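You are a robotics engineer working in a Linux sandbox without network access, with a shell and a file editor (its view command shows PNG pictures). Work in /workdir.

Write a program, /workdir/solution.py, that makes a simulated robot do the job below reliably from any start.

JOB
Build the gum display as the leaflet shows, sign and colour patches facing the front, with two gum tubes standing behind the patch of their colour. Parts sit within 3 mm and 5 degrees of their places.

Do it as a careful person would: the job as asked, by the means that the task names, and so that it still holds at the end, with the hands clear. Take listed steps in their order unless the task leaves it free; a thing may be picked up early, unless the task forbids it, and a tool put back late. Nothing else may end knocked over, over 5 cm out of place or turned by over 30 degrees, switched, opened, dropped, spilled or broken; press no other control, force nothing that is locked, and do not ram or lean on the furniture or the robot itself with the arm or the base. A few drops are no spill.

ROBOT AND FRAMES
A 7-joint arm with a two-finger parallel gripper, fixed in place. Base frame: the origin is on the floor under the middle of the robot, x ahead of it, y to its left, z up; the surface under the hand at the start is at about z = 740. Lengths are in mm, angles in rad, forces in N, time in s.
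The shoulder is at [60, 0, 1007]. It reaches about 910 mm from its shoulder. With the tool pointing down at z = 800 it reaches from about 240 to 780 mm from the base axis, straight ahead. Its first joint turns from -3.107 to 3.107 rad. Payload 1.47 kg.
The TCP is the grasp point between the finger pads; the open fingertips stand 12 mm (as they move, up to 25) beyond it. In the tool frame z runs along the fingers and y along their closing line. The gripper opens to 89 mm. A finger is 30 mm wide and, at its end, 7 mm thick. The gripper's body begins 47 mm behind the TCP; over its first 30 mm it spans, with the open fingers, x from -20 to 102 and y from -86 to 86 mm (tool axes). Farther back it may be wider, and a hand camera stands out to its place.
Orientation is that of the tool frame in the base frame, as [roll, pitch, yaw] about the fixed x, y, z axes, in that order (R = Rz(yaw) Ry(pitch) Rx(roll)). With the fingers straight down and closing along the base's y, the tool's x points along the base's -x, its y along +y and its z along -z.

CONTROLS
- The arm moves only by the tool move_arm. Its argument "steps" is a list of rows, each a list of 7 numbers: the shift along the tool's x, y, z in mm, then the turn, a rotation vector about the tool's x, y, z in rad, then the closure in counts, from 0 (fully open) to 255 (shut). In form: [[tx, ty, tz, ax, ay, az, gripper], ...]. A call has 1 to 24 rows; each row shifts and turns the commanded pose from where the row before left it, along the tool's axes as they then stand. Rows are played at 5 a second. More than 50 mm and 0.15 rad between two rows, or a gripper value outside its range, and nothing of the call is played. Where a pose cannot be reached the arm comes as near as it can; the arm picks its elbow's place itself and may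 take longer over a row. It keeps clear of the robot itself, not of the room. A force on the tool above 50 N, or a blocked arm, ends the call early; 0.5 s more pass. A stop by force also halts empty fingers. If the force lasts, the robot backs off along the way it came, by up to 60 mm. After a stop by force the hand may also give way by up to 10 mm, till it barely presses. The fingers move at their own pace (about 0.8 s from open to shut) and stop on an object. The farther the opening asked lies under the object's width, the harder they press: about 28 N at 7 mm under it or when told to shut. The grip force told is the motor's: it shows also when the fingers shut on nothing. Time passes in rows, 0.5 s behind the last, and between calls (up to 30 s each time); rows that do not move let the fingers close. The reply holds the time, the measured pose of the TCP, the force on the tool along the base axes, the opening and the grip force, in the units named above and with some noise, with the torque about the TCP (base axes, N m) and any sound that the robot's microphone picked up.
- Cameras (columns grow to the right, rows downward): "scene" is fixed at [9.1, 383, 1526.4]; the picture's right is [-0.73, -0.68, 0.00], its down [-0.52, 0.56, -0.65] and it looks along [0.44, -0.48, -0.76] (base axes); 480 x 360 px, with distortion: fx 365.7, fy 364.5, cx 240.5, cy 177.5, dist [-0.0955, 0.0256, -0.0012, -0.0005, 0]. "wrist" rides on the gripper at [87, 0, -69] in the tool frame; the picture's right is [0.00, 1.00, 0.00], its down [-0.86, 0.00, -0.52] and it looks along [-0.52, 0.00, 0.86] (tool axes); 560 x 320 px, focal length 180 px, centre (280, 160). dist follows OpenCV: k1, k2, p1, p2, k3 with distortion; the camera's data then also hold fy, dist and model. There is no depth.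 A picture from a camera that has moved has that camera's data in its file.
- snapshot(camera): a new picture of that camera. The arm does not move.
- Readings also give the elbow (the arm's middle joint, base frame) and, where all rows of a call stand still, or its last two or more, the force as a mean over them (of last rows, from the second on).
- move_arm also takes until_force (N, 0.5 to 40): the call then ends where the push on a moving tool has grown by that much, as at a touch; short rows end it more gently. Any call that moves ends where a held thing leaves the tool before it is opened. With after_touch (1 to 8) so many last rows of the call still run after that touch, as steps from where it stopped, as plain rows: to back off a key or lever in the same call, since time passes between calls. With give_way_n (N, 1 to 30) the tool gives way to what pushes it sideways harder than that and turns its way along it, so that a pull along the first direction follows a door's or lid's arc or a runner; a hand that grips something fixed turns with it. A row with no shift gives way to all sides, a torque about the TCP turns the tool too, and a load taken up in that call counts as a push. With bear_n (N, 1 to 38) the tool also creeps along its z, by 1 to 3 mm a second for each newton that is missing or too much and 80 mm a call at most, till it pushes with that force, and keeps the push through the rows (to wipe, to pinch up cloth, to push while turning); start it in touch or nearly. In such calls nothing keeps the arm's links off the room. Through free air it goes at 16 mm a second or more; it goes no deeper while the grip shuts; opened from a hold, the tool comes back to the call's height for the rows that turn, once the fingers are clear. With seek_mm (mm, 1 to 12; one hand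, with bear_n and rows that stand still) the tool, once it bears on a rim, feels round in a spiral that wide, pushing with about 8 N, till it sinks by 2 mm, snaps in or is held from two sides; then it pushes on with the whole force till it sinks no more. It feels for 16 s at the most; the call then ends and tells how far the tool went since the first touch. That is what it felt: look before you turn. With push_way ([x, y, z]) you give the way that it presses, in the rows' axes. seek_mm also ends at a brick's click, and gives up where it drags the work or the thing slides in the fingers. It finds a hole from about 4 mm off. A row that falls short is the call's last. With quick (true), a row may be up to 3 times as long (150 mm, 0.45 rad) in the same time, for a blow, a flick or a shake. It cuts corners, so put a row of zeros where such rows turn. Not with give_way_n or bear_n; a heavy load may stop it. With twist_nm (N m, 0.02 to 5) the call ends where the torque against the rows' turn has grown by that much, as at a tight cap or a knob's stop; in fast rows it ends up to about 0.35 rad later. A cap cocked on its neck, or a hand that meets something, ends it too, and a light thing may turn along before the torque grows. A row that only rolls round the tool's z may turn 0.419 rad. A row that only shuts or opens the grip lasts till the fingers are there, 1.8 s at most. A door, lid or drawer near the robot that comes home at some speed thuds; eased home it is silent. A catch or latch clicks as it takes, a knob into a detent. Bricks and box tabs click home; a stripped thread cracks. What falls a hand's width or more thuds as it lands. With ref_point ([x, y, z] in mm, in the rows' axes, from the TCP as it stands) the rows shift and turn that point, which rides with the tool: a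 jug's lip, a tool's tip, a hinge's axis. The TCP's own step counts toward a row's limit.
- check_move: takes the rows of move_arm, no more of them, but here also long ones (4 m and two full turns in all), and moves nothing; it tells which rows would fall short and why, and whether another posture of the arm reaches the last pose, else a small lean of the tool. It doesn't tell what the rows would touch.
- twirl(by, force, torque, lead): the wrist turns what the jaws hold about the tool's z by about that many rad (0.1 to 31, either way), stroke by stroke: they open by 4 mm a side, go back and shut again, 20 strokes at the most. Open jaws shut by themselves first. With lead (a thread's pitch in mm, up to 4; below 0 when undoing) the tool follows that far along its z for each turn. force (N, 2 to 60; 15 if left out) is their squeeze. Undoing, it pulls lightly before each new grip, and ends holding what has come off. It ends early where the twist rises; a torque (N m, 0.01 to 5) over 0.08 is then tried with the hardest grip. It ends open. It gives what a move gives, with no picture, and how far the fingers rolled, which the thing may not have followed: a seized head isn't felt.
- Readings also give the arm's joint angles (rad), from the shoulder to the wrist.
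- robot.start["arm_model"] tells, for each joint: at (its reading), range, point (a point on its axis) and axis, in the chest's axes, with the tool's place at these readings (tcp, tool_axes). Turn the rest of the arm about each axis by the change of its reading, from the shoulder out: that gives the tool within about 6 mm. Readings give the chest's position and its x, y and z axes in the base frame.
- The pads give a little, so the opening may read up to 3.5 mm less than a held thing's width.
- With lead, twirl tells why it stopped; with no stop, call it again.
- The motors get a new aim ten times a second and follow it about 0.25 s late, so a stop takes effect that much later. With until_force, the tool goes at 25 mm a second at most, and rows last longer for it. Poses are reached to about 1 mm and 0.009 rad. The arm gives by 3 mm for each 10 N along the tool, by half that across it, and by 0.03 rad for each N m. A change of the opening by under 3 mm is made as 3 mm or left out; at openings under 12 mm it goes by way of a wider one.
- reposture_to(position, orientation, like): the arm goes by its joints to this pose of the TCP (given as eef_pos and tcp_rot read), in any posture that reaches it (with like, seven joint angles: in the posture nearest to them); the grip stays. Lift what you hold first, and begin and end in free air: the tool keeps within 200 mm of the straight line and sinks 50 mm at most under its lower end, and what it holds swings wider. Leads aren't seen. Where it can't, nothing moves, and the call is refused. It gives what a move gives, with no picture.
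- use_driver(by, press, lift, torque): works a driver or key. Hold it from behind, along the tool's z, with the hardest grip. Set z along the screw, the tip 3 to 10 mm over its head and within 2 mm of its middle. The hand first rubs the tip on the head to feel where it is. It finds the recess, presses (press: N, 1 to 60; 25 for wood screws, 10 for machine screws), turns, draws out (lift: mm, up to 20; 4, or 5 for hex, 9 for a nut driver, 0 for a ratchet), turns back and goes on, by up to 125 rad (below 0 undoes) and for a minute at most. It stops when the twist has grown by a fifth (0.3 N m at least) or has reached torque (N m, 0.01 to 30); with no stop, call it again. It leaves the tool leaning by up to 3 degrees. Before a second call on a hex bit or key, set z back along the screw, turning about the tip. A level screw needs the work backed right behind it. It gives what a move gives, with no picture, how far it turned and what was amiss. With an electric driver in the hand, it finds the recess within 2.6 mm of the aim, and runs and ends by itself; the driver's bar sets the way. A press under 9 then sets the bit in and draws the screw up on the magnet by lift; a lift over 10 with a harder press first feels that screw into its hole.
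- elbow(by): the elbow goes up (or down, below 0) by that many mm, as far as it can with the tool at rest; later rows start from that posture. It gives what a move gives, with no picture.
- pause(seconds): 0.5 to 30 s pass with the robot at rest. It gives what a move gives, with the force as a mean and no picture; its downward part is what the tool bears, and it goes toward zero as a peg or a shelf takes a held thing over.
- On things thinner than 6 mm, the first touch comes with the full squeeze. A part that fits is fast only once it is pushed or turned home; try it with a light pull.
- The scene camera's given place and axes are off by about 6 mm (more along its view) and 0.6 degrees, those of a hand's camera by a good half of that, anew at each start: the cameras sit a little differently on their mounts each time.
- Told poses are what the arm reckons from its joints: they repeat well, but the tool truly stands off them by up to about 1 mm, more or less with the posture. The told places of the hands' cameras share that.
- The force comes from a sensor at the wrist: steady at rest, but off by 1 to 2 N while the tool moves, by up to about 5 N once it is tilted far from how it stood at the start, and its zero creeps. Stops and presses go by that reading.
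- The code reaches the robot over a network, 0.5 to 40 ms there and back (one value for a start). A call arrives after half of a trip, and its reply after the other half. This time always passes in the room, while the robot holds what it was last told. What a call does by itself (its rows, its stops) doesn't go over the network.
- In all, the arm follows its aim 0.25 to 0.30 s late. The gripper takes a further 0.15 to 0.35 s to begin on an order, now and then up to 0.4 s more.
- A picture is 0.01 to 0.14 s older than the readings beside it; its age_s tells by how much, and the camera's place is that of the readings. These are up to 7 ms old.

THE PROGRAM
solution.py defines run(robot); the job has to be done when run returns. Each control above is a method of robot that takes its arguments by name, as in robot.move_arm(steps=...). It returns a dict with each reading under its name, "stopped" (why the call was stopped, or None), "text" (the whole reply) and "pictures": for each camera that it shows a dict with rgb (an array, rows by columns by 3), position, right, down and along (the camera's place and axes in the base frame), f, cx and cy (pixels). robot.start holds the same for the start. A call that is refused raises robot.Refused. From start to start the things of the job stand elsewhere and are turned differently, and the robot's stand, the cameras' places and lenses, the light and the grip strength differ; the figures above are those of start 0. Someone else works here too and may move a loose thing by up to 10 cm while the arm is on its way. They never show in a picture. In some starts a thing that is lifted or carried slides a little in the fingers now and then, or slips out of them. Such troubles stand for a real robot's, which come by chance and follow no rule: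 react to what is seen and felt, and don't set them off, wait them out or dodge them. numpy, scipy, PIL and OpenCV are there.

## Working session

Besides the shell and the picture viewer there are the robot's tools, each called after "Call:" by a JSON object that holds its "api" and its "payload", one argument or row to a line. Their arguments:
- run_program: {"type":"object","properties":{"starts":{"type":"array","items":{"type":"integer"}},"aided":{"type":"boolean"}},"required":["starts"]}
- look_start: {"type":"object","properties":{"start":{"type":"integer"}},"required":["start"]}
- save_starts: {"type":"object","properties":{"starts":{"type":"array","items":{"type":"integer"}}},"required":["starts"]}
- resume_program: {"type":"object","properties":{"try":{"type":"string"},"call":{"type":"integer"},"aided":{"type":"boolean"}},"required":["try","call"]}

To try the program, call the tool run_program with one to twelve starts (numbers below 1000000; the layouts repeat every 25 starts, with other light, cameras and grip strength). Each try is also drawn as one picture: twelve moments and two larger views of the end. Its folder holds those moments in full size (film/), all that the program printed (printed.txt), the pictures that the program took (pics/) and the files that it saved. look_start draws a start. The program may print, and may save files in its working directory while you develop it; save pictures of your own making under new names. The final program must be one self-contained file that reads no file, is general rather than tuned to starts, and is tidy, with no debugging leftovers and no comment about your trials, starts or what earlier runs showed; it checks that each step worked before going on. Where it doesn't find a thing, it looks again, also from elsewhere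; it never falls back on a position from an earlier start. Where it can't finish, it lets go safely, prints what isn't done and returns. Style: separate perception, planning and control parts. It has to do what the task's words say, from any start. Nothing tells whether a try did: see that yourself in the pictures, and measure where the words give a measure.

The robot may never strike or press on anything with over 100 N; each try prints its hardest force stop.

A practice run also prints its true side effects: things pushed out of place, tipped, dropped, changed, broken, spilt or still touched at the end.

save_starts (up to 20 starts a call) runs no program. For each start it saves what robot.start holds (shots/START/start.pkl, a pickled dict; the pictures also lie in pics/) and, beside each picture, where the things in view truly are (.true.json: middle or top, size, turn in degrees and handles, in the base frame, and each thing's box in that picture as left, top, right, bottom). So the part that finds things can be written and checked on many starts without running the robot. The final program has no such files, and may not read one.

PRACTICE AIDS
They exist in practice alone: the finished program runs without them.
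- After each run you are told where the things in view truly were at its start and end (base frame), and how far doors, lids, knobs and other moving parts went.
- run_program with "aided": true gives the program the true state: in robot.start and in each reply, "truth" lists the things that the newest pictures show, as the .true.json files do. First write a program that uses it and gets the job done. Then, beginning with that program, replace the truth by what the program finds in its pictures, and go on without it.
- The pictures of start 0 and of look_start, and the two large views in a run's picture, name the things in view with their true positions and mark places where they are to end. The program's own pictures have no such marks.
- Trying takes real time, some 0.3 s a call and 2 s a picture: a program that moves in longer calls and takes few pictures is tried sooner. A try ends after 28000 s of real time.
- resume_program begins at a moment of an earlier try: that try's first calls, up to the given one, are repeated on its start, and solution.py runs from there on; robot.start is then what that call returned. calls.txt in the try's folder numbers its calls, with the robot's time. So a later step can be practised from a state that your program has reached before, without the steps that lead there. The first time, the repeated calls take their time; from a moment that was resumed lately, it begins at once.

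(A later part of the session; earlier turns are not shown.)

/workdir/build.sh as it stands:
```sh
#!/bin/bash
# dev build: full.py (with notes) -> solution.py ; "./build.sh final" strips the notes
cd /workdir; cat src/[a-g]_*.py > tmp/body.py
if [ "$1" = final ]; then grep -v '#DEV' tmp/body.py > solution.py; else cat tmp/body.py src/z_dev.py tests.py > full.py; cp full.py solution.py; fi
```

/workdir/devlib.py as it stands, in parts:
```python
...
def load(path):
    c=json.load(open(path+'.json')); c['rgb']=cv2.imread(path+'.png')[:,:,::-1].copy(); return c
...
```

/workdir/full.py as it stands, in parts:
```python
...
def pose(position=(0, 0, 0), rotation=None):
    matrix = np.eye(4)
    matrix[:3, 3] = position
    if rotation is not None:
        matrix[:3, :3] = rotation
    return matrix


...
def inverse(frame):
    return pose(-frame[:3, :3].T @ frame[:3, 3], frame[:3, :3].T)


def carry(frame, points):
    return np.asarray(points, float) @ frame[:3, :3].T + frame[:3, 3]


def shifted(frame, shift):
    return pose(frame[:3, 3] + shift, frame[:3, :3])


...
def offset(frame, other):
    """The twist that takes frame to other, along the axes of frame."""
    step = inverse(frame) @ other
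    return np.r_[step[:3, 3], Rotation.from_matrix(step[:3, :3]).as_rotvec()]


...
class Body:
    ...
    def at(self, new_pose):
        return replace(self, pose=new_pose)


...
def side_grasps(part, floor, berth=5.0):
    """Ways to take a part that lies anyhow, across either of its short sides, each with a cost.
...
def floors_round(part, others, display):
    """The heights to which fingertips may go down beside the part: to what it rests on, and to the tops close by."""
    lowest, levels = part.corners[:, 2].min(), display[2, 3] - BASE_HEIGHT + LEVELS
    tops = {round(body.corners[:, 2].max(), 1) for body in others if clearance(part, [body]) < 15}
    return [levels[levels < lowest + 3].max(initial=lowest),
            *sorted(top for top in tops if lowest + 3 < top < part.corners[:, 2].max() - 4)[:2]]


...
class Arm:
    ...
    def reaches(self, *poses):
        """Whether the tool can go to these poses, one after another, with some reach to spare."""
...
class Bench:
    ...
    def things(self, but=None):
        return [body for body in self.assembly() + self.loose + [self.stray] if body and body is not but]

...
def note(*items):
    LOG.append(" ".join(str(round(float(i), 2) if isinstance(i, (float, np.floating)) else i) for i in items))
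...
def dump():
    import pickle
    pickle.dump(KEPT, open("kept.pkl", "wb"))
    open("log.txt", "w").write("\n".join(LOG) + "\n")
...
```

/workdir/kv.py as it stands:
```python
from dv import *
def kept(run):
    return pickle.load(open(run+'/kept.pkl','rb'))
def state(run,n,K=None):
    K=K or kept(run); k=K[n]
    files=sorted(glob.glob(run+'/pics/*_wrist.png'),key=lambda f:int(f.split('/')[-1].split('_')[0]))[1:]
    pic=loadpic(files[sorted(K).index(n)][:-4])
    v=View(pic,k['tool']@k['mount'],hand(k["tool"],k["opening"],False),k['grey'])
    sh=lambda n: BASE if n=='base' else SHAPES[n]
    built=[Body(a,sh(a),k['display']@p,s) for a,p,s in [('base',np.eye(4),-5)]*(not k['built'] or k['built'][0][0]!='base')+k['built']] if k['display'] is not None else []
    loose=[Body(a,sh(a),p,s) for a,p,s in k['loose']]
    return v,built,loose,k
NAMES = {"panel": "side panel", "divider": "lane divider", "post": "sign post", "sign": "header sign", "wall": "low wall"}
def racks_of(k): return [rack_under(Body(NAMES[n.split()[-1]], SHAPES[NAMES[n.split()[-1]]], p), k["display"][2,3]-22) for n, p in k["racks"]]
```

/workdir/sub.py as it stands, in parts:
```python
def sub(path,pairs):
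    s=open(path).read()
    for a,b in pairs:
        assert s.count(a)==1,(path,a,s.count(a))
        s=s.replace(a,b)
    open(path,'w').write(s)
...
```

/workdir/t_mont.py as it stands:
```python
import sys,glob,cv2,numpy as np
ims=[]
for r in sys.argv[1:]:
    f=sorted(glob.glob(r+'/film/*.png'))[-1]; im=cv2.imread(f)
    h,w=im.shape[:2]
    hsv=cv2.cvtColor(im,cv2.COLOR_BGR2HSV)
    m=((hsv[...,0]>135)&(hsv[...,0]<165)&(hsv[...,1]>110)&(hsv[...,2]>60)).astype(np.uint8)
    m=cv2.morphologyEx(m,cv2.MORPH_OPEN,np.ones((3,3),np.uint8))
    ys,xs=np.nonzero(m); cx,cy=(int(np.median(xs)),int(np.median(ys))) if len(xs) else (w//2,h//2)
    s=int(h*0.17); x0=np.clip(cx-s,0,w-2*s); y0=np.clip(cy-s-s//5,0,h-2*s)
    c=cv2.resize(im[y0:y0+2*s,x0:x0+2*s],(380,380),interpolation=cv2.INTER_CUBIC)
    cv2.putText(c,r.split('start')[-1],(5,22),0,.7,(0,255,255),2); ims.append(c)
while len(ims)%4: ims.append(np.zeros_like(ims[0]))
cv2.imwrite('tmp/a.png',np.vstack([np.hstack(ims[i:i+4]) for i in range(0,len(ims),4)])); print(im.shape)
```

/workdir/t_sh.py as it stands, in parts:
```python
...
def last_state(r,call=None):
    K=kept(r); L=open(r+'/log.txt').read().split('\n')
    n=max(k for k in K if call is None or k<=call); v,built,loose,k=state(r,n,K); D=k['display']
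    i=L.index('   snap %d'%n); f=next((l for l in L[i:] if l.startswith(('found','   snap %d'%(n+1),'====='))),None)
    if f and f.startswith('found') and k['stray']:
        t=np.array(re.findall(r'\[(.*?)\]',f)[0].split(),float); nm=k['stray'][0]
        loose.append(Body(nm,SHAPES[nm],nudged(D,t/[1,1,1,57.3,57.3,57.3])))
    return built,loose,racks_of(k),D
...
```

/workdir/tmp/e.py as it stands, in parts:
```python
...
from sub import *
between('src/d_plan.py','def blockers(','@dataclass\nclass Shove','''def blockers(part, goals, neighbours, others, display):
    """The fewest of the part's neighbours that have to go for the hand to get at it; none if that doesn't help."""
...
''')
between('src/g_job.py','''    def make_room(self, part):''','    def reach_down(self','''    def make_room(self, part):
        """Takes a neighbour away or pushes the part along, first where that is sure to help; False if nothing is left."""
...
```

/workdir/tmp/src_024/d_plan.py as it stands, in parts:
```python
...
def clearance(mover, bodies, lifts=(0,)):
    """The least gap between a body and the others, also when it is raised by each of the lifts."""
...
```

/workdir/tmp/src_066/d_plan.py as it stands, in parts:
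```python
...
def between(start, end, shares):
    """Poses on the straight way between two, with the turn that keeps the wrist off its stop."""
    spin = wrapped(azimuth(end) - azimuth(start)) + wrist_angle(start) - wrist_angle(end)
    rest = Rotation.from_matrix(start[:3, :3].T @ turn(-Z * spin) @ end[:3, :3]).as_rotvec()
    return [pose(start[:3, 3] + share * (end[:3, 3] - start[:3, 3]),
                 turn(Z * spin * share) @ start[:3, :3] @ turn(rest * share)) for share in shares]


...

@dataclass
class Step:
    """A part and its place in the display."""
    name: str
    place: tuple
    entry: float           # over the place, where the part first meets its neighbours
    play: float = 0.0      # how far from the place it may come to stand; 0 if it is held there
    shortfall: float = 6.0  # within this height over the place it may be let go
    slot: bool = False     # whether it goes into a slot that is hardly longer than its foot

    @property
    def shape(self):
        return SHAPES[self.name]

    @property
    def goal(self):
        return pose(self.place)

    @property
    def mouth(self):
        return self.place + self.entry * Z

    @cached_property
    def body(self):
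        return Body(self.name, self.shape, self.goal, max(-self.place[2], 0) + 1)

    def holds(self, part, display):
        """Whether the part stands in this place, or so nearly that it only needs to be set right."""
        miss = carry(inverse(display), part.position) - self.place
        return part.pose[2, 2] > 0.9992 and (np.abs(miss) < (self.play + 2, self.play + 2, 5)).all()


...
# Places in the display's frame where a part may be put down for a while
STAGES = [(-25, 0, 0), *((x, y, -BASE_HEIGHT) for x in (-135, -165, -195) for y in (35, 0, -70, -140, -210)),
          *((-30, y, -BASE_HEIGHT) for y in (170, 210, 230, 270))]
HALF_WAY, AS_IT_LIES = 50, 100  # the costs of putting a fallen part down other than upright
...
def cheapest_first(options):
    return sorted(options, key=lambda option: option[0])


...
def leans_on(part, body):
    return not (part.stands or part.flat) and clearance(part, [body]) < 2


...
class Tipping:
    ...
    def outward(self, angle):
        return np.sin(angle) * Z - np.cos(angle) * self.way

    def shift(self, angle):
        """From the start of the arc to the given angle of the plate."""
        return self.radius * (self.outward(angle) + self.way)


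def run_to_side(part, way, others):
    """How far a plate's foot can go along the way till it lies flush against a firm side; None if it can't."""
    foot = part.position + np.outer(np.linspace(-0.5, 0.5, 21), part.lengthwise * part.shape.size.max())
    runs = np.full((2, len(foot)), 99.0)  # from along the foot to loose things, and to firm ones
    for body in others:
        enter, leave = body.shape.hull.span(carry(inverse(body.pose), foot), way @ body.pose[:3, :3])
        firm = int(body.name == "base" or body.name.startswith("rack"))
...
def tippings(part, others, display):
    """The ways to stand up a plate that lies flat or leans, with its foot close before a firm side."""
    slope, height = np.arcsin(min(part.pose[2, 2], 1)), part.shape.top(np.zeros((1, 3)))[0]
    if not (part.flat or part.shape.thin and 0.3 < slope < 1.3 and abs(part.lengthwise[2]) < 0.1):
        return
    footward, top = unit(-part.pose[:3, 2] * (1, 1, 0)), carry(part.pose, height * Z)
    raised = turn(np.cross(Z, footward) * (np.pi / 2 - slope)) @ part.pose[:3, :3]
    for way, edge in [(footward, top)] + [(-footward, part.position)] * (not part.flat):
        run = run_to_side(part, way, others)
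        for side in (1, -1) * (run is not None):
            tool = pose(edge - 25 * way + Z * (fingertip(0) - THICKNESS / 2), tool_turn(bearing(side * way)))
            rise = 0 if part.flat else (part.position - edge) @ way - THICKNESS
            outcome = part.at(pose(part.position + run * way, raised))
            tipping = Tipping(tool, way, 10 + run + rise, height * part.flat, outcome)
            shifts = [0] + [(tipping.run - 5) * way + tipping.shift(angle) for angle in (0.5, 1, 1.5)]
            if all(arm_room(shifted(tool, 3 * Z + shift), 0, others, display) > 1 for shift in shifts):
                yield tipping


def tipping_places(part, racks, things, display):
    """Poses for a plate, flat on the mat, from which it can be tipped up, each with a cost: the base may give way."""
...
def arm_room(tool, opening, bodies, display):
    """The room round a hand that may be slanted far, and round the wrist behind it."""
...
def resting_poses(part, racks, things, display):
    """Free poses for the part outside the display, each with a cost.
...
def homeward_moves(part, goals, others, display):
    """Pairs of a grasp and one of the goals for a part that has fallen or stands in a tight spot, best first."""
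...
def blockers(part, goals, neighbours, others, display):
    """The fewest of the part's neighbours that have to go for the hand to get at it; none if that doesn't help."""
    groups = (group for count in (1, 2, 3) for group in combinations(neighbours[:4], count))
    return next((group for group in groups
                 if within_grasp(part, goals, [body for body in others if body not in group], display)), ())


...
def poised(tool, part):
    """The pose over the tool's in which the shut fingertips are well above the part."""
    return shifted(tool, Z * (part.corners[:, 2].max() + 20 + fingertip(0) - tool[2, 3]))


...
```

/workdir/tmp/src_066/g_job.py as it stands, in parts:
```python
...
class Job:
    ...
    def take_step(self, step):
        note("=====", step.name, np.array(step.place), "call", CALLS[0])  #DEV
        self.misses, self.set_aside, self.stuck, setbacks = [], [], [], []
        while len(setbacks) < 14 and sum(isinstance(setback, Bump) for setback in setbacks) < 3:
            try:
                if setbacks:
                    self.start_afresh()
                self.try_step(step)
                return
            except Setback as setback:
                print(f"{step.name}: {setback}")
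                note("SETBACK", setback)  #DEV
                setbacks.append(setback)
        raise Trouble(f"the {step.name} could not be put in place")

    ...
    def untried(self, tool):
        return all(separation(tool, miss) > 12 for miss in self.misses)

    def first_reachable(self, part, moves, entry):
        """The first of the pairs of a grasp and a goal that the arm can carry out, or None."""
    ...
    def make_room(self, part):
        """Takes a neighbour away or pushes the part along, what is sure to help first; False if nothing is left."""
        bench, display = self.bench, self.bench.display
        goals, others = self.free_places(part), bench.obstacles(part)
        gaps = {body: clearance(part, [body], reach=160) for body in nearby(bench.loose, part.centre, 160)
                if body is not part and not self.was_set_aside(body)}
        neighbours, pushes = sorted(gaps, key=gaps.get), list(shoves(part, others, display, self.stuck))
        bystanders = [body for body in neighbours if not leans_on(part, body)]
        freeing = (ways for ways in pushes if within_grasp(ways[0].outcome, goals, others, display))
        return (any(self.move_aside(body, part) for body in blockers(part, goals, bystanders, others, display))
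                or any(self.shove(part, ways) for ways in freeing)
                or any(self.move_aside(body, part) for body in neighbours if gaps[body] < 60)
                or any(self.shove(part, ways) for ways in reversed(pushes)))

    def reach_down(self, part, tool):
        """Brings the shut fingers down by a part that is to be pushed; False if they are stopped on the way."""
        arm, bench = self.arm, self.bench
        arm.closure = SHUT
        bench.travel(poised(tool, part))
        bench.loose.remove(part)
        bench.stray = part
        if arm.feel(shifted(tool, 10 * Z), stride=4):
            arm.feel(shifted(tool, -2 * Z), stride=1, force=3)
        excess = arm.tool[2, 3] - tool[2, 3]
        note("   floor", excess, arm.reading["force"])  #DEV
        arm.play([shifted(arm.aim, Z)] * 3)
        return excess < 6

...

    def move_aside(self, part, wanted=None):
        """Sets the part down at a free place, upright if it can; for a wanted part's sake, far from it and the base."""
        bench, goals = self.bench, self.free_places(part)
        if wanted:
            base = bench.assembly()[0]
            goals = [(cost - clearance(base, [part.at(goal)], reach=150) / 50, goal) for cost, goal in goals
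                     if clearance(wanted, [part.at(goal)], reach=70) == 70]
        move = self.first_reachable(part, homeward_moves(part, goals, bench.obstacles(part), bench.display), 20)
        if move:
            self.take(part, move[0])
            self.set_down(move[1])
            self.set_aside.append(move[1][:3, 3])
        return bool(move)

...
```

```bash
cd /workdir && export OMP_NUM_THREADS=1 OPENBLAS_NUM_THREADS=1 && cat sub.py && python3 - <<'E'
from sub import *
sub('src/d_plan.py','''        return self.radius * (self.outward(angle) + self.way)

''','''        return self.radius * (self.outward(angle) + self.way)

    @property
    def stations(self):
        """Poses of the hand along its way, a little raised."""
        shifts = [0] + [(self.run - 5) * self.way + self.shift(angle) for angle in (0.5, 1, 1.5)]
        return [shifted(self.tool, 3 * Z + shift) for shift in shifts]

''')
sub('src/d_plan.py','''            shifts = [0] + [(tipping.run - 5) * way + tipping.shift(angle) for angle in (0.5, 1, 1.5)]
            if all(arm_room(shifted(tool, 3 * Z + shift), 0, others, display) > 1 for shift in shifts):
''','''            if all(arm_room(station, 0, others, display) > 1 for station in tipping.stations):
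''')
sub('src/d_plan.py','''@dataclass
class Shove:''','''@dataclass
class Clearing:
    """The room that it takes to carry a plate to where it can be tipped up, and to tip it up there."""
    grasp: Grasp
    lying: Body
    tipping: Tipping
    display: np.ndarray

    def hindered_by(self, body):
        grasp, tipping = self.grasp, self.tipping
        hands = [(grasp.tool, grasp.opening), (self.lying.pose @ grasp.hold, grasp.opening),
                 *((station, 0) for station in tipping.stations)]
        return (clearance(self.lying, [body], np.outer((0, 0.5, 1), tipping.run * tipping.way)) < 5
                or any(arm_room(tool, opening, [body], self.display) < 5 for tool, opening in hands))


def clearings(part, racks, things, display):
    """The ways to tip up a fallen plate that only tubes stand in, each with those tubes; the fewest first."""
    tubes, rest = [body for body in things if body.kind == "tube"], [body for body in things if body.kind != "tube"]
    options = []
    for place in tipping_places(part, racks, rest, display) if part.shape.thin and not part.stands else ():
        for grasp, goal in islice(homeward_moves(part, [place], rest + racks, display), 1):
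            for tipping in tippings(part.at(goal), rest + racks, display):
                clearing = Clearing(grasp, part.at(goal), tipping, display)
                if in_the_way := [tube for tube in tubes if clearing.hindered_by(tube)]:
                    options.append((place[0] + 10 * len(in_the_way), clearing, in_the_way))
    return [option[1:] for option in cheapest_first(options)]


@dataclass
class Shove:''')
sub('src/d_plan.py','for y in (35, 0, -70, -140, -210)),','for y in (35, 0, -70, -140, -210, -280)),')
sub('src/g_job.py','len(setbacks) < 14','len(setbacks) < 20')
sub('src/g_job.py','''        return (any(self.move_aside(body, part) for body in blockers(part, goals, bystanders, others, display))
''','''        gains = [(cost, goal) for cost, goal in goals if cost < AS_IT_LIES]
        return (any(self.move_aside(body, part) for body in blockers(part, gains, bystanders, others, display))
                or self.clear_for_tipping(part)
                or any(self.move_aside(body, part) for body in blockers(part, goals, bystanders, others, display))
''')
sub('src/g_job.py','''    def reach_down(self, part, tool):''','''    def clear_for_tipping(self, part):
        """Takes a tube away from where a fallen plate could be tipped up; False if there is no such tube."""
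        bench = self.bench
        for clearing, tubes in clearings(part, bench.racks, bench.things(part), bench.display)[:8]:
            lying, tool = clearing.lying, clearing.tipping.tool
            note("CLEARING", carry(inverse(bench.display), lying.centre), [(t.name, carry(inverse(bench.display), t.centre)) for t in tubes])  #DEV
            if (self.first_reachable(part, [(clearing.grasp, lying.pose)], 20)
                    and self.untried(tool) and self.arm.reaches(poised(tool, lying), tool)
                    and any(self.move_aside(tube, part, clearing) for tube in tubes if not leans_on(part, tube))):
                return True
        return False

    def reach_down(self, part, tool):''')
sub('src/g_job.py','def move_aside(self, part, wanted=None):','def move_aside(self, part, wanted=None, clearing=None):')
sub('src/g_job.py','''                     if clearance(wanted, [part.at(goal)], reach=70) == 70]
''','''                     if clearance(wanted, [part.at(goal)], reach=70) == 70
                     and not (clearing and clearing.hindered_by(part.at(goal)))]
''')
E
./build.sh; cat > t_31c.py <<'E'
from kv import *
import sys
def sim(built,loose,racks,D,part,N=6):
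    for it in range(N):
        t=time.time(); things=built+[b for b in loose if b is not part]
        G=[g for g in resting_poses(part,racks,things,D) if g[0]<AS_IT_LIES]
        mv=next(homeward_moves(part,G,things+racks,D),None)
        if mv or any(tippings(part,things+racks,D)): print('  FREE',mv and carry(inverse(D),part.at(mv[1]).centre).round()); return True
        C=clearings(part,racks,things,D); print('  clearings',[len(c[1]) for c in C],'%.0fs'%(time.time()-t))
        done=False
        for cl,tubes in C[:8]:
            for b in tubes:
                if leans_on(part,b): continue
                th=built+[x for x in loose if x is not b]
                goals=[(c-clearance(built[0],[b.at(g)],reach=150)/50,g) for c,g in resting_poses(b,racks,th,D) if clearance(part,[b.at(g)],reach=70)==70 and not cl.hindered_by(b.at(g))]
                mv=next(homeward_moves(b,goals,th+racks,D),None)
                if mv:
                    print('  for',carry(inverse(D),cl.lying.centre).round(),'move',b.name,carry(inverse(D),b.centre).round(),'->',carry(inverse(D),b.at(mv[1]).centre).round(),'%.0fs'%(time.time()-t)); b.pose=mv[1]; done=True; break
            if done: break
        if not done: print('  STUCK'); return False
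if __name__=='__main__':
    built,loose,racks,D,k=pickle.load(open('tmp/s31.pkl','rb'))
    sim(built,loose,racks,D,[b for b in loose if b.kind=='panel'][0])
E
time python3 t_31c.py
```

```text
def sub(path,pairs):
    s=open(path).read()
    for a,b in pairs:
        assert s.count(a)==1,(path,a,s.count(a))
        s=s.replace(a,b)
    open(path,'w').write(s)
def between(path,start,end,new):
    s=open(path).read()
    assert s.count(start)==1,(start,s.count(start))
    i=s.index(start); j=s.index(end,i+1) if end else len(s)
    open(path,'w').write(s[:i]+new+s[j:])Traceback (most recent call last):
  File "<stdin>", line 2, in <module>
TypeError: sub() takes 2 positional arguments but 3 were given
Traceback (most recent call last):
  File "/workdir/t_31c.py", line 23, in <module>
    sim(built,loose,racks,D,[b for b in loose if b.kind=='panel'][0])
    ~~~^^^^^^^^^^^^^^^^^^^^^^^^^^^^^^^^^^^^^^^^^^^^^^^^^^^^^^^^^^^^^^
  File "/workdir/t_31c.py", line 9, in sim
    C=clearings(part,racks,things,D); print('  clearings',[len(c[1]) for c in C],'%.0fs'%(time.time()-t))
      ^^^^^^^^^
NameError: name 'clearings' is not defined. Did you mean: 'bearing'?

real	0m1.993s
user	0m1.704s
sys	0m0.264s
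```

```bash
cd /workdir && export OMP_NUM_THREADS=1 OPENBLAS_NUM_THREADS=1 && python3 - <<'E'
from sub import sub as S
def sub(p,a,b): S(p,[(a,b)])
sub('src/d_plan.py','''        return self.radius * (self.outward(angle) + self.way)

''','''        return self.radius * (self.outward(angle) + self.way)

    @property
    def stations(self):
        """Poses of the hand along its way, a little raised."""
        shifts = [0] + [(self.run - 5) * self.way + self.shift(angle) for angle in (0.5, 1, 1.5)]
        return [shifted(self.tool, 3 * Z + shift) for shift in shifts]

''')
sub('src/d_plan.py','''            shifts = [0] + [(tipping.run - 5) * way + tipping.shift(angle) for angle in (0.5, 1, 1.5)]
            if all(arm_room(shifted(tool, 3 * Z + shift), 0, others, display) > 1 for shift in shifts):
''','''            if all(arm_room(station, 0, others, display) > 1 for station in tipping.stations):
''')
sub('src/d_plan.py','''@dataclass
class Shove:''','''@dataclass
class Clearing:
    """The room that it takes to carry a plate to where it can be tipped up, and to tip it up there."""
    grasp: Grasp
    lying: Body
    tipping: Tipping
    display: np.ndarray

    def hindered_by(self, body):
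        grasp, tipping = self.grasp, self.tipping
        hands = [(grasp.tool, grasp.opening), (self.lying.pose @ grasp.hold, grasp.opening),
                 *((station, 0) for station in tipping.stations)]
        return (clearance(self.lying, [body], np.outer((0, 0.5, 1), tipping.run * tipping.way)) < 5
                or any(arm_room(tool, opening, [body], self.display) < 5 for tool, opening in hands))


def clearings(part, racks, things, display):
    """The ways to tip up a fallen plate that only tubes stand in, each with those tubes; the fewest first."""
    tubes, rest = [body for body in things if body.kind == "tube"], [body for body in things if body.kind != "tube"]
    options = []
    for place in tipping_places(part, racks, rest, display) if part.shape.thin and not part.stands else ():
        for grasp, goal in islice(homeward_moves(part, [place], rest + racks, display), 1):
            for tipping in tippings(part.at(goal), rest + racks, display):
                clearing = Clearing(grasp, part.at(goal), tipping, display)
                if in_the_way := [tube for tube in tubes if clearing.hindered_by(tube)]:
                    options.append((place[0] + 10 * len(in_the_way), clearing, in_the_way))
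    return [option[1:] for option in cheapest_first(options)]


@dataclass
class Shove:''')
sub('src/d_plan.py','for y in (35, 0, -70, -140, -210)),','for y in (35, 0, -70, -140, -210, -280)),')
sub('src/g_job.py','len(setbacks) < 14','len(setbacks) < 20')
sub('src/g_job.py','''        return (any(self.move_aside(body, part) for body in blockers(part, goals, bystanders, others, display))
''','''        gains = [(cost, goal) for cost, goal in goals if cost < AS_IT_LIES]
        return (any(self.move_aside(body, part) for body in blockers(part, gains, bystanders, others, display))
                or self.clear_for_tipping(part)
                or any(self.move_aside(body, part) for body in blockers(part, goals, bystanders, others, display))
''')
sub('src/g_job.py','''    def reach_down(self, part, tool):''','''    def clear_for_tipping(self, part):
        """Takes a tube away from where a fallen plate could be tipped up; False if there is no such tube."""
        bench = self.bench
        for clearing, tubes in clearings(part, bench.racks, bench.things(part), bench.display)[:8]:
            lying, tool = clearing.lying, clearing.tipping.tool
            note("CLEARING", carry(inverse(bench.display), lying.centre), [(t.name, carry(inverse(bench.display), t.centre)) for t in tubes])  #DEV
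            if (self.first_reachable(part, [(clearing.grasp, lying.pose)], 20)
                    and self.untried(tool) and self.arm.reaches(poised(tool, lying), tool)
                    and any(self.move_aside(tube, part, clearing) for tube in tubes if not leans_on(part, tube))):
                return True
        return False

    def reach_down(self, part, tool):''')
sub('src/g_job.py','def move_aside(self, part, wanted=None):','def move_aside(self, part, wanted=None, clearing=None):')
sub('src/g_job.py','''                     if clearance(wanted, [part.at(goal)], reach=70) == 70]
''','''                     if clearance(wanted, [part.at(goal)], reach=70) == 70
                     and not (clearing and clearing.hindered_by(part.at(goal)))]
''')
E
./build.sh; time python3 t_31c.py; ls -d runs/05[6-9]* runs/06[0-2]* | tr '\n' ' '
```

```text
  clearings [2, 3, 3, 3, 3, 3, 3, 4, 4, 4, 4, 4, 4, 4, 5, 5, 5, 5] 8s
  for [-180. -214.  -20.] move teal gum tube [-207. -220.   16.] -> [ -13. -305.   32.] 33s
  clearings [1, 2, 2, 2, 2, 2, 3, 3, 4, 4, 4, 4, 4, 4, 4, 4, 5, 5] 7s
  for [-166. -189.  -20.] move purple gum tube [-184. -193.   -5.] -> [-135. -280.   16.] 12s
  clearings [1, 1, 2, 2, 2, 2, 2, 3, 3, 3, 3, 4, 4, 4, 4, 4, 5, 5] 7s
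  for [-180. -214.  -20.] move purple gum tube [-135. -280.   16.] -> [ -14. -190.   32.] 30s
  FREE [-164. -226.  -20.]
runs/056_start311 runs/057_start311 runs/058_start314 runs/058_start315 runs/058_start316 runs/058_start317 runs/058_start318 runs/058_start319 runs/058_start320 runs/058_start321 runs/059_start104 runs/059_start316 runs/059_start320 runs/059_start6 runs/059_start8 runs/059_start9 runs/060_start9 runs/061_start316 runs/062_start9 real	1m16.297s
user	1m15.680s
sys	0m0.576s
```

```bash
cd /workdir && export OMP_NUM_THREADS=1 OPENBLAS_NUM_THREADS=1 && cat > t_31d.py <<'E'
from kv import *
built,loose,racks,D,k=pickle.load(open('tmp/s31.pkl','rb'))
part=[b for b in loose if b.kind=='panel'][0]; T=[b for b in loose if b.kind=='tube']
T[1].pose=D@pose((-13,-305,-6)); T[7].pose=D@pose((-135,-280,-22))
things=built+[b for b in loose if b is not part]
print([(round(c),carry(inverse(D),part.at(g).centre).round()) for c,g in tipping_places(part,racks,things,D)])
for cl,tubes in clearings(part,racks,things,D)[:5]: print(carry(inverse(D),cl.lying.centre).round(),[T.index(t) for t in tubes])
rest=[b for b in things if b.kind!='tube']
for c,g in list(tipping_places(part,racks,rest,D))[:1]:
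    L=part.at(g); print(carry(inverse(D),L.centre).round(),clearance(L,things+racks),[clearance(L,[t]) for t in T],[any(tippings(L,rest+racks+[t],D)) for t in T], any(tippings(L,things+racks,D)))
    for gr,_ in islice(homeward_moves(part,[(c,g)],rest+racks,D),2): print([arm_room(g@gr.hold,gr.opening,[t],D) for t in T],[arm_room(gr.tool,gr.opening,[t],D) for t in T])
E
python3 t_31d.py | sed 's/np.float64//g' | cut -c1-400
```

```text
[]
[-166. -189.  -20.] [5]
[-180. -214.  -20.] [7]
[-182. -177.  -20.] [4, 5]
[-182. -201.  -20.] [5, 7]
[-180. -253.  -20.] [6, 7]
[-166. -189.  -20.] -2.110960201908801 [(15.0), (15.0), (15.0), (15.0), (15.0), (-2.110960201908801), (15.0), (11.71143958872969)] [True, True, True, True, True, True, True, True] True
[(15.0), (15.0), (15.0), (15.0), (7.69202928876264), (15.0), (15.0), (15.0)] [(15.0), (15.0), (6.145506815495537), (15.0), (15.0), (15.0), (15.0), (15.0)]
[(15.0), (15.0), (15.0), (15.0), (15.0), (15.0), (10.736953901834635), (4.155119652661867)] [(15.0), (15.0), (6.145506815495537), (15.0), (15.0), (15.0), (15.0), (15.0)]
```

```bash
cd /workdir && sed -n '336,346p' runs/066_start1031/calls.txt && mkdir -p runs/fake31 && python3 - <<'E'
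from kv import *
built,loose,racks,D,k=pickle.load(open('tmp/s31.pkl','rb'))
k=dict(k,loose=[(b.name,b.pose,b.sunk) for b in loose],stray=None,held=None)
pickle.dump({341:k},open('runs/fake31/kept.pkl','wb'))
E
echo 'TESTS = []
RESUME = ("fake31", 340, 30)' > tests.py && ./build.sh
```

```text
336 609.6 s move_arm
337 609.6 s snapshot
338 609.7 s check_move
339 614.3 s move_arm
340 614.3 s snapshot
341 626.0 s check_move
342 628.4 s move_arm
343 631.4 s reposture_to
344 661.4 s check_move
345 661.5 s check_move
346 664.3 s move_arm
```

Call:
{"api": "resume_program", "payload": {
  "try": "066_start1031",
  "call": 340,
  "aided": true
}}

```text
start 1031: the program ran to its end; ended at 2549 s after 1137 calls; force stops 0; side effects: none; picture: runs/068_start1031/film.png
truly, at the start (base frame, mm): side panel middle [613.0, 210.0, 802.0], turned -45.0 degrees; side panel middle [694.0, 130.0, 802.0], turned -45.0 degrees; step block middle [303.0, 492.0, 763.0], turned -45.0 degrees; low wall middle [193.0, 344.0, 776.0], turned -45.0 degrees; medium wall middle [247.0, 398.0, 785.0], turned -45.0 degrees; tall wall middle [220.0, 371.0, 790.0], turned -45.0 degrees; lane divider middle [586.0, 237.0, 777.0], turned -45.0 degrees; lane divider middle [640.0, 183.0, 777.0], turned -45.0 degrees; lane divider middle [667.0, 156.0, 777.0], turned -45.0 degrees; sign post middle [329.0, 576.0, 820.0], turned -45.0 degrees; sign post middle [385.0, 520.0, 820.0], turned -45.0 degrees; header sign middle [274.0, 425.0, 789.0], turned -45.0 degrees; teal gum tube middle [499.0, 149.0, 787.0], turned -10.0 degrees; teal gum tube middle [499.0, 52.0, 787.0], turned -61.0 degrees; orange gum tube middle [595.0, 52.0, 787.0], turned 24.0 degrees; orange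 gum tube middle [395.0, 159.0, 787.0], turned -1.0 degrees
truly, at the end (base frame, mm): side panel middle [555.0, 286.0, 806.0], turned -45.0 degrees; side panel middle [420.0, 421.0, 806.0], turned -45.0 degrees; step block middle [505.0, 371.0, 785.0], turned -45.0 degrees; low wall middle [453.0, 319.0, 794.0], turned -45.0 degrees; medium wall middle [487.0, 353.0, 803.0], turned -45.0 degrees; tall wall middle [521.0, 387.0, 808.0], turned -45.0 degrees; lane divider middle [487.0, 353.0, 825.0], turned -45.0 degrees; lane divider middle [454.0, 387.0, 825.0], turned -45.0 degrees; lane divider middle [521.0, 319.0, 825.0], turned -45.0 degrees; sign post middle [488.0, 460.0, 824.0], turned -45.0 degrees; sign post middle [595.0, 354.0, 824.0], turned -45.0 degrees; header sign middle [542.0, 407.0, 898.0], turned -45.0 degrees; teal gum tube middle [454.0, 421.0, 837.0], turned 120.0 degrees; teal gum tube middle [420.0, 386.0, 809.0], turned 14.0 degrees; orange gum tube middle [487.0, 386.0, 837.0], turned 164.0 degrees; orange gum tube middle [453.0, 353.0, 809.0], turned 56.0 degrees
side panel: things have been moved
side panel: it had to be moved before it could be taken the right way
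side panel: room had to be made round it
side panel: things have been moved
side panel: room had to be made round it
side panel: room had to be made round it
side panel: it had to be moved before it could be taken the right way
side panel: it had to be moved before it could be taken the right way
lane divider: it had to be moved before it could be taken the right way
lane divider: it had to be moved before it could be taken the right way
lane divider: it had to be moved before it could be taken the right way
white gum tube: it had to be moved before it could be taken the right way
white gum tube: it had to be moved before it could be taken the right way
purple gum tube: it slipped out of the fingers
The display is built and stocked.
```

```bash
cd /workdir; grep "^found\|SETBACK\|^TIP\|^SHOVE\|^CLEAR\|=====\|^gone" runs/068_start1031/log.txt | cut -c1-170 | head -70; python3 t_mont.py runs/068_start1031
```

```text
===== side panel [  0.  95. -14.] call 340
gone white gum tube [450.12 197.59 749.52]
found white gum tube [-137.15  -84.15  -21.91    0.01   -0.01  -45.42] [451.4  196.61 787.6 ]
SETBACK things have been moved
SETBACK it had to be moved before it could be taken the right way
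found side panel [-24.49 -48.85  10.43 -90.2   -8.88  -4.8 ] [469.8  334.37 781.44]
CLEARING [-179.55 -213.8   -19.5 ] [('teal gum tube', array([-207.48, -220.05,   16.  ])), ('purple gum tube', array([-184.58, -192.91,   -4.71]))]
SETBACK room had to be made round it
found teal gum tube [ -12.54 -304.13   -6.03    0.     -0.     35.24] [696.14 130.72 803.48]
CLEARING [-179.77 -213.54  -19.5 ] [('purple gum tube', array([-184.76, -192.64,   -4.71]))]
CLEARING [-166.36 -188.3   -19.5 ] [('white gum tube', array([-230.58,  -96.79,   -4.69])), ('purple gum tube', array([-184.76, -192.64,   -4.71]))]
gone purple gum tube [532.03  98.76 766.8 ]
found purple gum tube [-148.19 -207.55   -4.71 -111.19   28.47  111.19] [495.72  91.04 766.8 ]
SETBACK things have been moved
CLEARING [-179.77 -213.54  -19.5 ] [('purple gum tube', array([-181.51, -189.29,   -4.71]))]
CLEARING [-166.36 -188.3   -19.5 ] [('white gum tube', array([-230.58,  -96.79,   -4.69])), ('purple gum tube', array([-181.51, -189.29,   -4.71]))]
SETBACK room had to be made round it
found purple gum tube [-135.96 -279.99  -21.9     0.     -0.     18.36] [592.65  59.24 787.61]
CLEARING [-166.17 -187.64  -19.5 ] [('white gum tube', array([-230.34,  -96.09,   -4.69]))]
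CLEARING [-179.6  -212.87  -19.5 ] [('purple gum tube', array([-135.96, -279.99,   16.1 ]))]
SETBACK room had to be made round it
found purple gum tube [ -13.52 -188.46   -5.98    0.      0.    -45.34] [613.25 210.26 803.53]
SETBACK it had to be moved before it could be taken the right way
found side panel [-114.86 -227.28  -19.5   -69.69  -68.65   68.65] [535.24  77.86 752.01]
TIP [ 1.   -0.02  0.  ] 79.0 653
SETBACK it had to be moved before it could be taken the right way
found side panel [ -87.72 -224.59  -21.9     0.      0.     90.13] [587.25 132.77 798.61]
===== step block [24.  0.  0.] call 756
===== tall wall [48.  0.  0.] call 781
===== medium wall [0 0 0] call 804
===== low wall [-48.   0.   0.] call 831
===== lane divider [ 0.  47.5 30. ] call 862
SETBACK it had to be moved before it could be taken the right way
found lane divider [-135.77 -210.29  -21.96   -0.     -0.     89.77] [542.32 109.14 773.55]
SETBACK it had to be moved before it could be taken the right way
found lane divider [-30.74 212.57 -21.95  -0.    -0.    90.03] [315.4  481.42 773.56]
===== lane divider [ 0.  0. 30.] call 979
===== lane divider [  0.  -47.5  30. ] call 1004
SETBACK it had to be moved before it could be taken the right way
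found lane divider [-136.86 -207.33  -22.01   -0.     -0.     90.23] [539.35 109.93 773.5 ]
===== sign post [ 76. -75. -14.] call 1076
===== sign post [ 76.  75. -14.] call 1098
===== header sign [76.  0. 91.] call 1120
===== teal gum tube [24.   71.25 28.  ] call 1149
===== orange gum tube [24.   23.75 28.  ] call 1177
===== purple gum tube [ 24.   -23.75  28.  ] call 1200
===== white gum tube [ 24.   -71.25  28.  ] call 1228
SETBACK it had to be moved before it could be taken the right way
found white gum tube [-164.71 -122.     -4.72  111.85   27.53 -111.85] [447.92 113.48 766.79]
SETBACK it had to be moved before it could be taken the right way
found white gum tube [-195.41 -139.95  -22.11    0.      0.    -55.6 ] [450.49 115.46 787.4 ]
===== teal gum tube [-24.    71.25   0.  ] call 1341
===== orange gum tube [-24.    23.75   0.  ] call 1366
===== purple gum tube [-24.   -23.75   0.  ] call 1394
SETBACK it slipped out of the fingers
found purple gum tube [-206.77 -299.63  -21.91   -0.     -0.     81.86] [557.18  -4.3  787.6 ]
===== white gum tube [-24.   -71.25   0.  ] call 1452
(400, 640, 3)
```

View /workdir/runs/068_start1031/film.png

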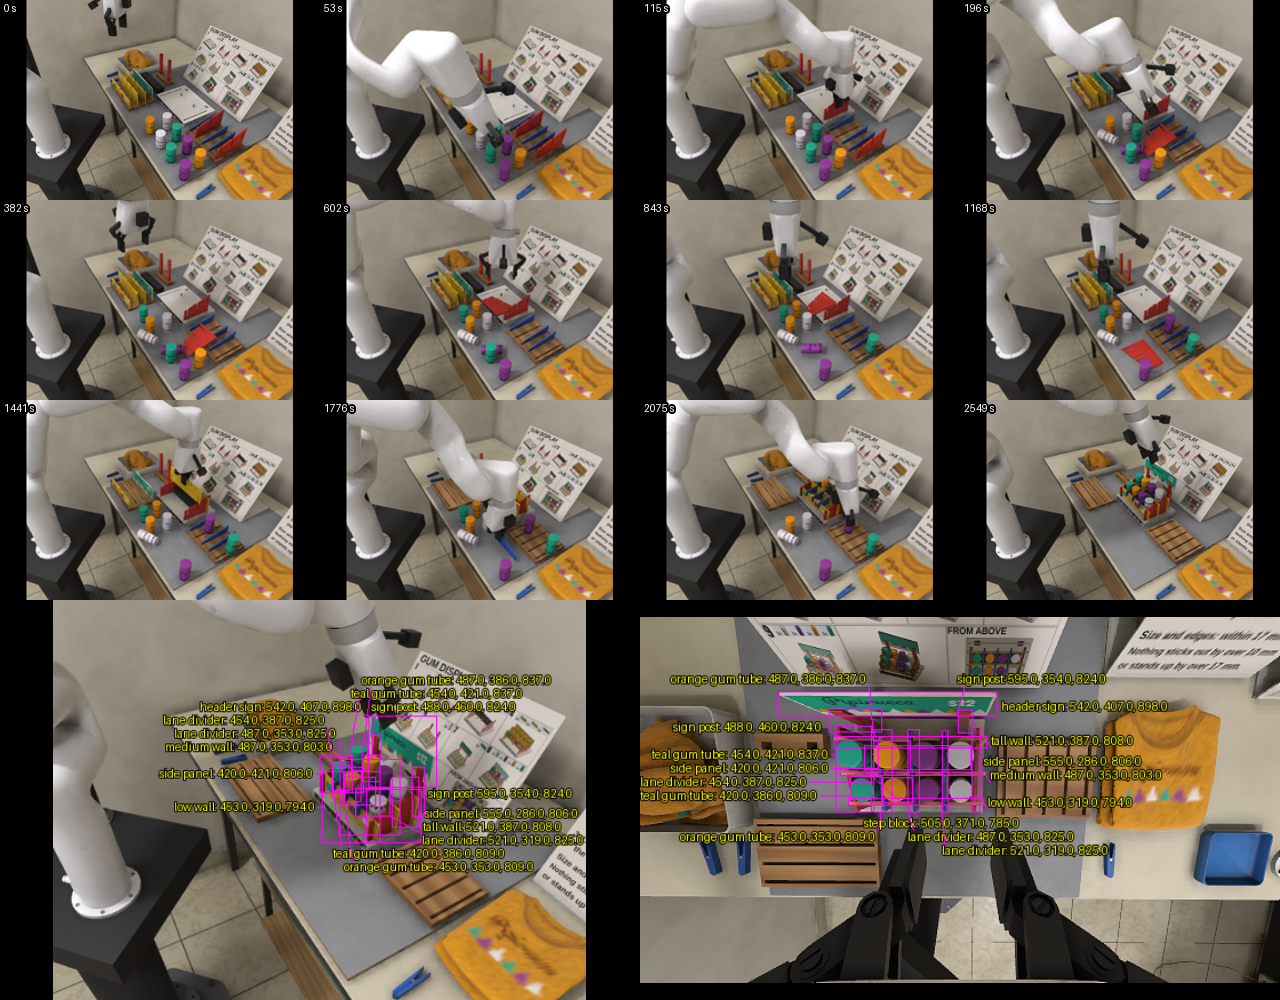

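```bash
cd /workdir && export OMP_NUM_THREADS=1 OPENBLAS_NUM_THREADS=1 && python3 - <<'E'
from sub import *
between('src/d_plan.py','def clearings(','@dataclass\nclass Shove','''def clearings(part, racks, things, display):
    """The ways to tip up a fallen plate that only tubes hinder, each with those tubes; the fewest first."""
    if part.stands or not part.shape.thin:
        return []
    tubes, rest = [body for body in things if body.kind == "tube"], [body for body in things if body.kind != "tube"]
    options = []
    for cost, goal in tipping_places(part, racks, rest, display):
        move = next(homeward_moves(part, [(cost, goal)], rest + racks, display), None)
        for tipping in tippings(part.at(goal), rest + racks, display) if move else ():
            clearing = Clearing(move[0], part.at(goal), tipping, display)
            if in_the_way := [tube for tube in tubes if clearing.hindered_by(tube)]:
                options.append((cost + 10 * len(in_the_way), clearing, in_the_way))
    return [option[1:] for option in cheapest_first(options)]


''')
E
echo 'TESTS = []' > tests.py; ./build.sh; cat > t_31e.py <<'E'
from t_sh import *
from t_31c import sim
built,loose,racks,D,k=pickle.load(open('tmp/s31.pkl','rb'))
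print([len(c[1]) for c in clearings([b for b in loose if b.kind=='panel'][0],racks,built+[b for b in loose if b.kind!='panel'],D)])
for r in ('runs/059_start9','runs/060_start9','runs/062_start9'):
    built,loose,racks,D=last_state(r)
    for part in [b for b in loose if b.shape.thin and not b.stands]:
        print(r,part.name,offset(D,part.pose)*[1,1,1,57,57,57],part.flat); sim(built,loose,racks,D,part)
E
timeout 500 python3 t_31e.py
```

```text
[2, 3, 3, 3, 3, 3, 3, 4, 4, 4, 4, 4, 4, 4, 5, 5, 5, 5]
runs/059_start9 medium wall [-140.66  200.75   -6.99   -0.08   25.62   -0.01] False
  clearings [] 19s
  STUCK
runs/060_start9 medium wall [-142.75   -2.47   -9.34    4.11   90.69    3.5 ] True
  clearings [] 4s
  STUCK
runs/062_start9 medium wall [-141.62  199.44   -8.67   -0.08   37.92   -0.07] False
  clearings [] 32s
  STUCK
```

```bash
cd /workdir && export OMP_NUM_THREADS=1 OPENBLAS_NUM_THREADS=1 && cat > t_31f.py <<'E'
from t_sh import *
r='runs/060_start9'
built,loose,racks,D=last_state(r)
part=[b for b in loose if b.shape.thin and not b.stands][0]
c=carry(inverse(D),part.corners); print(c.min(0).round(),c.max(0).round())
things=built+[b for b in loose if b is not part]; rest=[b for b in things if b.kind!='tube']
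for b in things+racks: c=carry(inverse(D),b.corners); print(' ',b.name,c.min(0).round(),c.max(0).round())
G=list(tipping_places(part,racks,rest,D)); print([carry(inverse(D),part.at(g).centre).round() for c,g in G])
print('with tubes',len(list(tipping_places(part,racks,things,D))))
others=rest+racks; fl=floors_round(part,others,D); print(np.array(fl)-D[2,3]+22)
gs=[g for f in fl for g in side_grasps(part,f)]; print(len(gs),[round(arm_room(g.tool,g.opening,others,D),1) for c,g in gs][:40])
E
timeout 500 python3 t_31f.py | sed 's/np.float64//g; s/array//g' | cut -c1-420; grep "SETBACK\|^found\|^SHOVE" runs/060_start9/log.txt | tail -12 | cut -c1-140
```

```text
[-144. -111.  -22.] [-78. 105.   2.]
  base [ -72. -114.  -22.] [ 93. 114.   0.]
  side panel [-62. -98. -14.] [ 62. -92.  84.]
  side panel [-62.  92. -14.] [62. 97. 84.]
  step block [  5. -88.   0.] [43. 88. 28.]
  tall wall [  45. -108.    0.] [ 51. 108.  74.]
  sign post [ 38. 262. -18.] [ 50. 278. 117.]
  teal gum tube [-221. -239.  -22.] [-187. -205.   54.]
  orange gum tube [-153. -307.  -22.] [-119. -273.   54.]
  purple gum tube [-153. -239.  -22.] [-119. -205.   54.]
  purple gum tube [-221. -307.  -22.] [-188. -274.   54.]
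  white gum tube [-221. -171.  -22.] [-188. -138.   54.]
  lane divider [ -72. -269.  -18.] [  48. -264.   30.]
  lane divider [ -72. -155.  -18.] [  48. -149.   30.]
  lane divider [ -73. -231.  -18.] [  47. -226.   30.]
  low wall [-219.   94.  -18.] [-213.  310.   29.]
  header sign [-167. -244.  -22.] [-163.  -34.   50.]
  sign post [-204.  -11.  -22.] [-185.    8.  113.]
  white gum tube [-47. 254. -22.] [-13. 288.  54.]
  orange gum tube [ -28. -321.   -6.] [   5. -288.   70.]
  rack of a post [ 20. 245. -22.] [ 68. 296.   0.]
  rack of a post [ 21. 165. -22.] [ 67. 215.   0.]
  rack of a panel [ -91. -325.  -22.] [  67. -285.   -6.]
  rack of a panel [ -91. -210.  -22.] [  67. -171.   -6.]
  rack of a wall [-198.   76.  -22.] [-158.  326.   -6.]
  rack of a sign [-121.   79.  -22.] [-84. 323.  -6.]
  rack of a wall [-160.   76.  -22.] [-120.  326.   -6.]
  rack of a divider [ -89. -287.  -22.] [  65. -247.   -6.]
  rack of a divider [ -89. -172.  -22.] [  65. -132.   -6.]
  rack of a divider [ -90. -248.  -22.] [  65. -208.   -6.]
  rack of a wall [-236.   77.  -22.] [-196.  327.   -6.]
[]
with tubes 0
[ 0.   16.05]
176 [(-14.4), (-14.4), (-14.1), (-14.1), (-12.9), (-12.9), (-13.6), (-14.1), (-14.1), (-14.0), (-14.0), (-14.0), (-14.0), (-14.2), (-14.2), (-14.0), (-14.0), (-14.2), (-14.2), (-14.7), (-5.5), (-7.8), (-7.8), (-9.6), (-9.6), (-14.4), (-14.4), (-9.7), (-9.7), (-9.6), (-9.6), (-13.9), (-13.9), (-13.9), (-5.5), (-7.8), (-7.8), (-9.5), (-9.5), (-9.8)]
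found medium wall [-142.53  201.04   -3.46   -0.04   90.01    0.04] [374.52 312.81 765.8 ]
SHOVE [   0.12 -140.      0.  ] 633
SETBACK room had to be made round it
found medium wall [-141.78   66.     -4.93    5.9    90.33    5.44] [469.7  217.32 764.07]
SETBACK room had to be made round it
found white gum tube [-28.75 270.78 -21.97   0.    -0.   -39.77] [382.32 419.41 785.29]
SHOVE [ -0.52 -80.     0.  ] 707
SETBACK room had to be made round it
found medium wall [-142.86   -2.02   -9.34    4.23   91.16    3.42] [517.12 168.25 759.23]
SETBACK room had to be made round it
found orange gum tube [ -11.42 -304.68   -6.07    0.      0.    -44.77] [800.35  23.79 801.18]
SETBACK room had to be made round it
```

```bash
cd /workdir && ./build.sh final && python3 t_unused.py; grep -n "note(\|DEV\|open(" solution.py; awk 'length>120' solution.py | wc -l; diff tmp/final_066.py solution.py; cp solution.py tmp/final_069.py; cp -r src tmp/src_069
```

```text
once: ['__len__']
UNDEFINED top self
UNDEFINED top points
UNDEFINED top up
UNDEFINED top normals
UNDEFINED top levels
0
1323c1323
< STAGES = [(-25, 0, 0), *((x, y, -BASE_HEIGHT) for x in (-135, -165, -195) for y in (35, 0, -70, -140, -210)),
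---
> STAGES = [(-25, 0, 0), *((x, y, -BASE_HEIGHT) for x in (-135, -165, -195) for y in (35, 0, -70, -140, -210, -280)),
1547a1548,1553
>     @property
>     def stations(self):
>         """Poses of the hand along its way, a little raised."""
>         shifts = [0] + [(self.run - 5) * self.way + self.shift(angle) for angle in (0.5, 1, 1.5)]
>         return [shifted(self.tool, 3 * Z + shift) for shift in shifts]
> 
1575,1576c1581
<             shifts = [0] + [(tipping.run - 5) * way + tipping.shift(angle) for angle in (0.5, 1, 1.5)]
<             if all(arm_room(shifted(tool, 3 * Z + shift), 0, others, display) > 1 for shift in shifts):
---
>             if all(arm_room(station, 0, others, display) > 1 for station in tipping.stations):
1685a1691,1721
> class Clearing:
>     """The room that it takes to carry a plate to where it can be tipped up, and to tip it up there."""
>     grasp: Grasp
>     lying: Body
>     tipping: Tipping
>     display: np.ndarray
> 
>     def hindered_by(self, body):
>         grasp, tipping = self.grasp, self.tipping
>         hands = [(grasp.tool, grasp.opening), (self.lying.pose @ grasp.hold, grasp.opening),
>                  *((station, 0) for station in tipping.stations)]
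>         return (clearance(self.lying, [body], np.outer((0, 0.5, 1), tipping.run * tipping.way)) < 5
>                 or any(arm_room(tool, opening, [body], self.display) < 5 for tool, opening in hands))
> 
> 
> def clearings(part, racks, things, display):
>     """The ways to tip up a fallen plate that only tubes hinder, each with those tubes; the fewest first."""
>     if part.stands or not part.shape.thin:
>         return []
>     tubes, rest = [body for body in things if body.kind == "tube"], [body for body in things if body.kind != "tube"]
>     options = []
>     for cost, goal in tipping_places(part, racks, rest, display):
>         move = next(homeward_moves(part, [(cost, goal)], rest + racks, display), None)
>         for tipping in tippings(part.at(goal), rest + racks, display) if move else ():
>             clearing = Clearing(move[0], part.at(goal), tipping, display)
>             if in_the_way := [tube for tube in tubes if clearing.hindered_by(tube)]:
>                 options.append((cost + 10 * len(in_the_way), clearing, in_the_way))
>     return [option[1:] for option in cheapest_first(options)]
> 
> 
> @dataclass
2251c2287
<         while len(setbacks) < 14 and sum(isinstance(setback, Bump) for setback in setbacks) < 3:
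---
>         while len(setbacks) < 20 and sum(isinstance(setback, Bump) for setback in setbacks) < 3:
2361c2397,2400
<         return (any(self.move_aside(body, part) for body in blockers(part, goals, bystanders, others, display))
---
>         gains = [(cost, goal) for cost, goal in goals if cost < AS_IT_LIES]
>         return (any(self.move_aside(body, part) for body in blockers(part, gains, bystanders, others, display))
>                 or self.clear_for_tipping(part)
>                 or any(self.move_aside(body, part) for body in blockers(part, goals, bystanders, others, display))
2365a2405,2415
>     def clear_for_tipping(self, part):
>         """Takes a tube away from where a fallen plate could be tipped up; False if there is no such tube."""
>         bench = self.bench
>         for clearing, tubes in clearings(part, bench.racks, bench.things(part), bench.display)[:8]:
>             lying, tool = clearing.lying, clearing.tipping.tool
>             if (self.first_reachable(part, [(clearing.grasp, lying.pose)], 20)
>                     and self.untried(tool) and self.arm.reaches(poised(tool, lying), tool)
>                     and any(self.move_aside(tube, part, clearing) for tube in tubes if not leans_on(part, tube))):
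>                 return True
>         return False
> 
2424c2474
<     def move_aside(self, part, wanted=None):
---
>     def move_aside(self, part, wanted=None, clearing=None):
2430c2480,2481
<                      if clearance(wanted, [part.at(goal)], reach=70) == 70]
---
>                      if clearance(wanted, [part.at(goal)], reach=70) == 70
>                      and not (clearing and clearing.hindered_by(part.at(goal)))]
```

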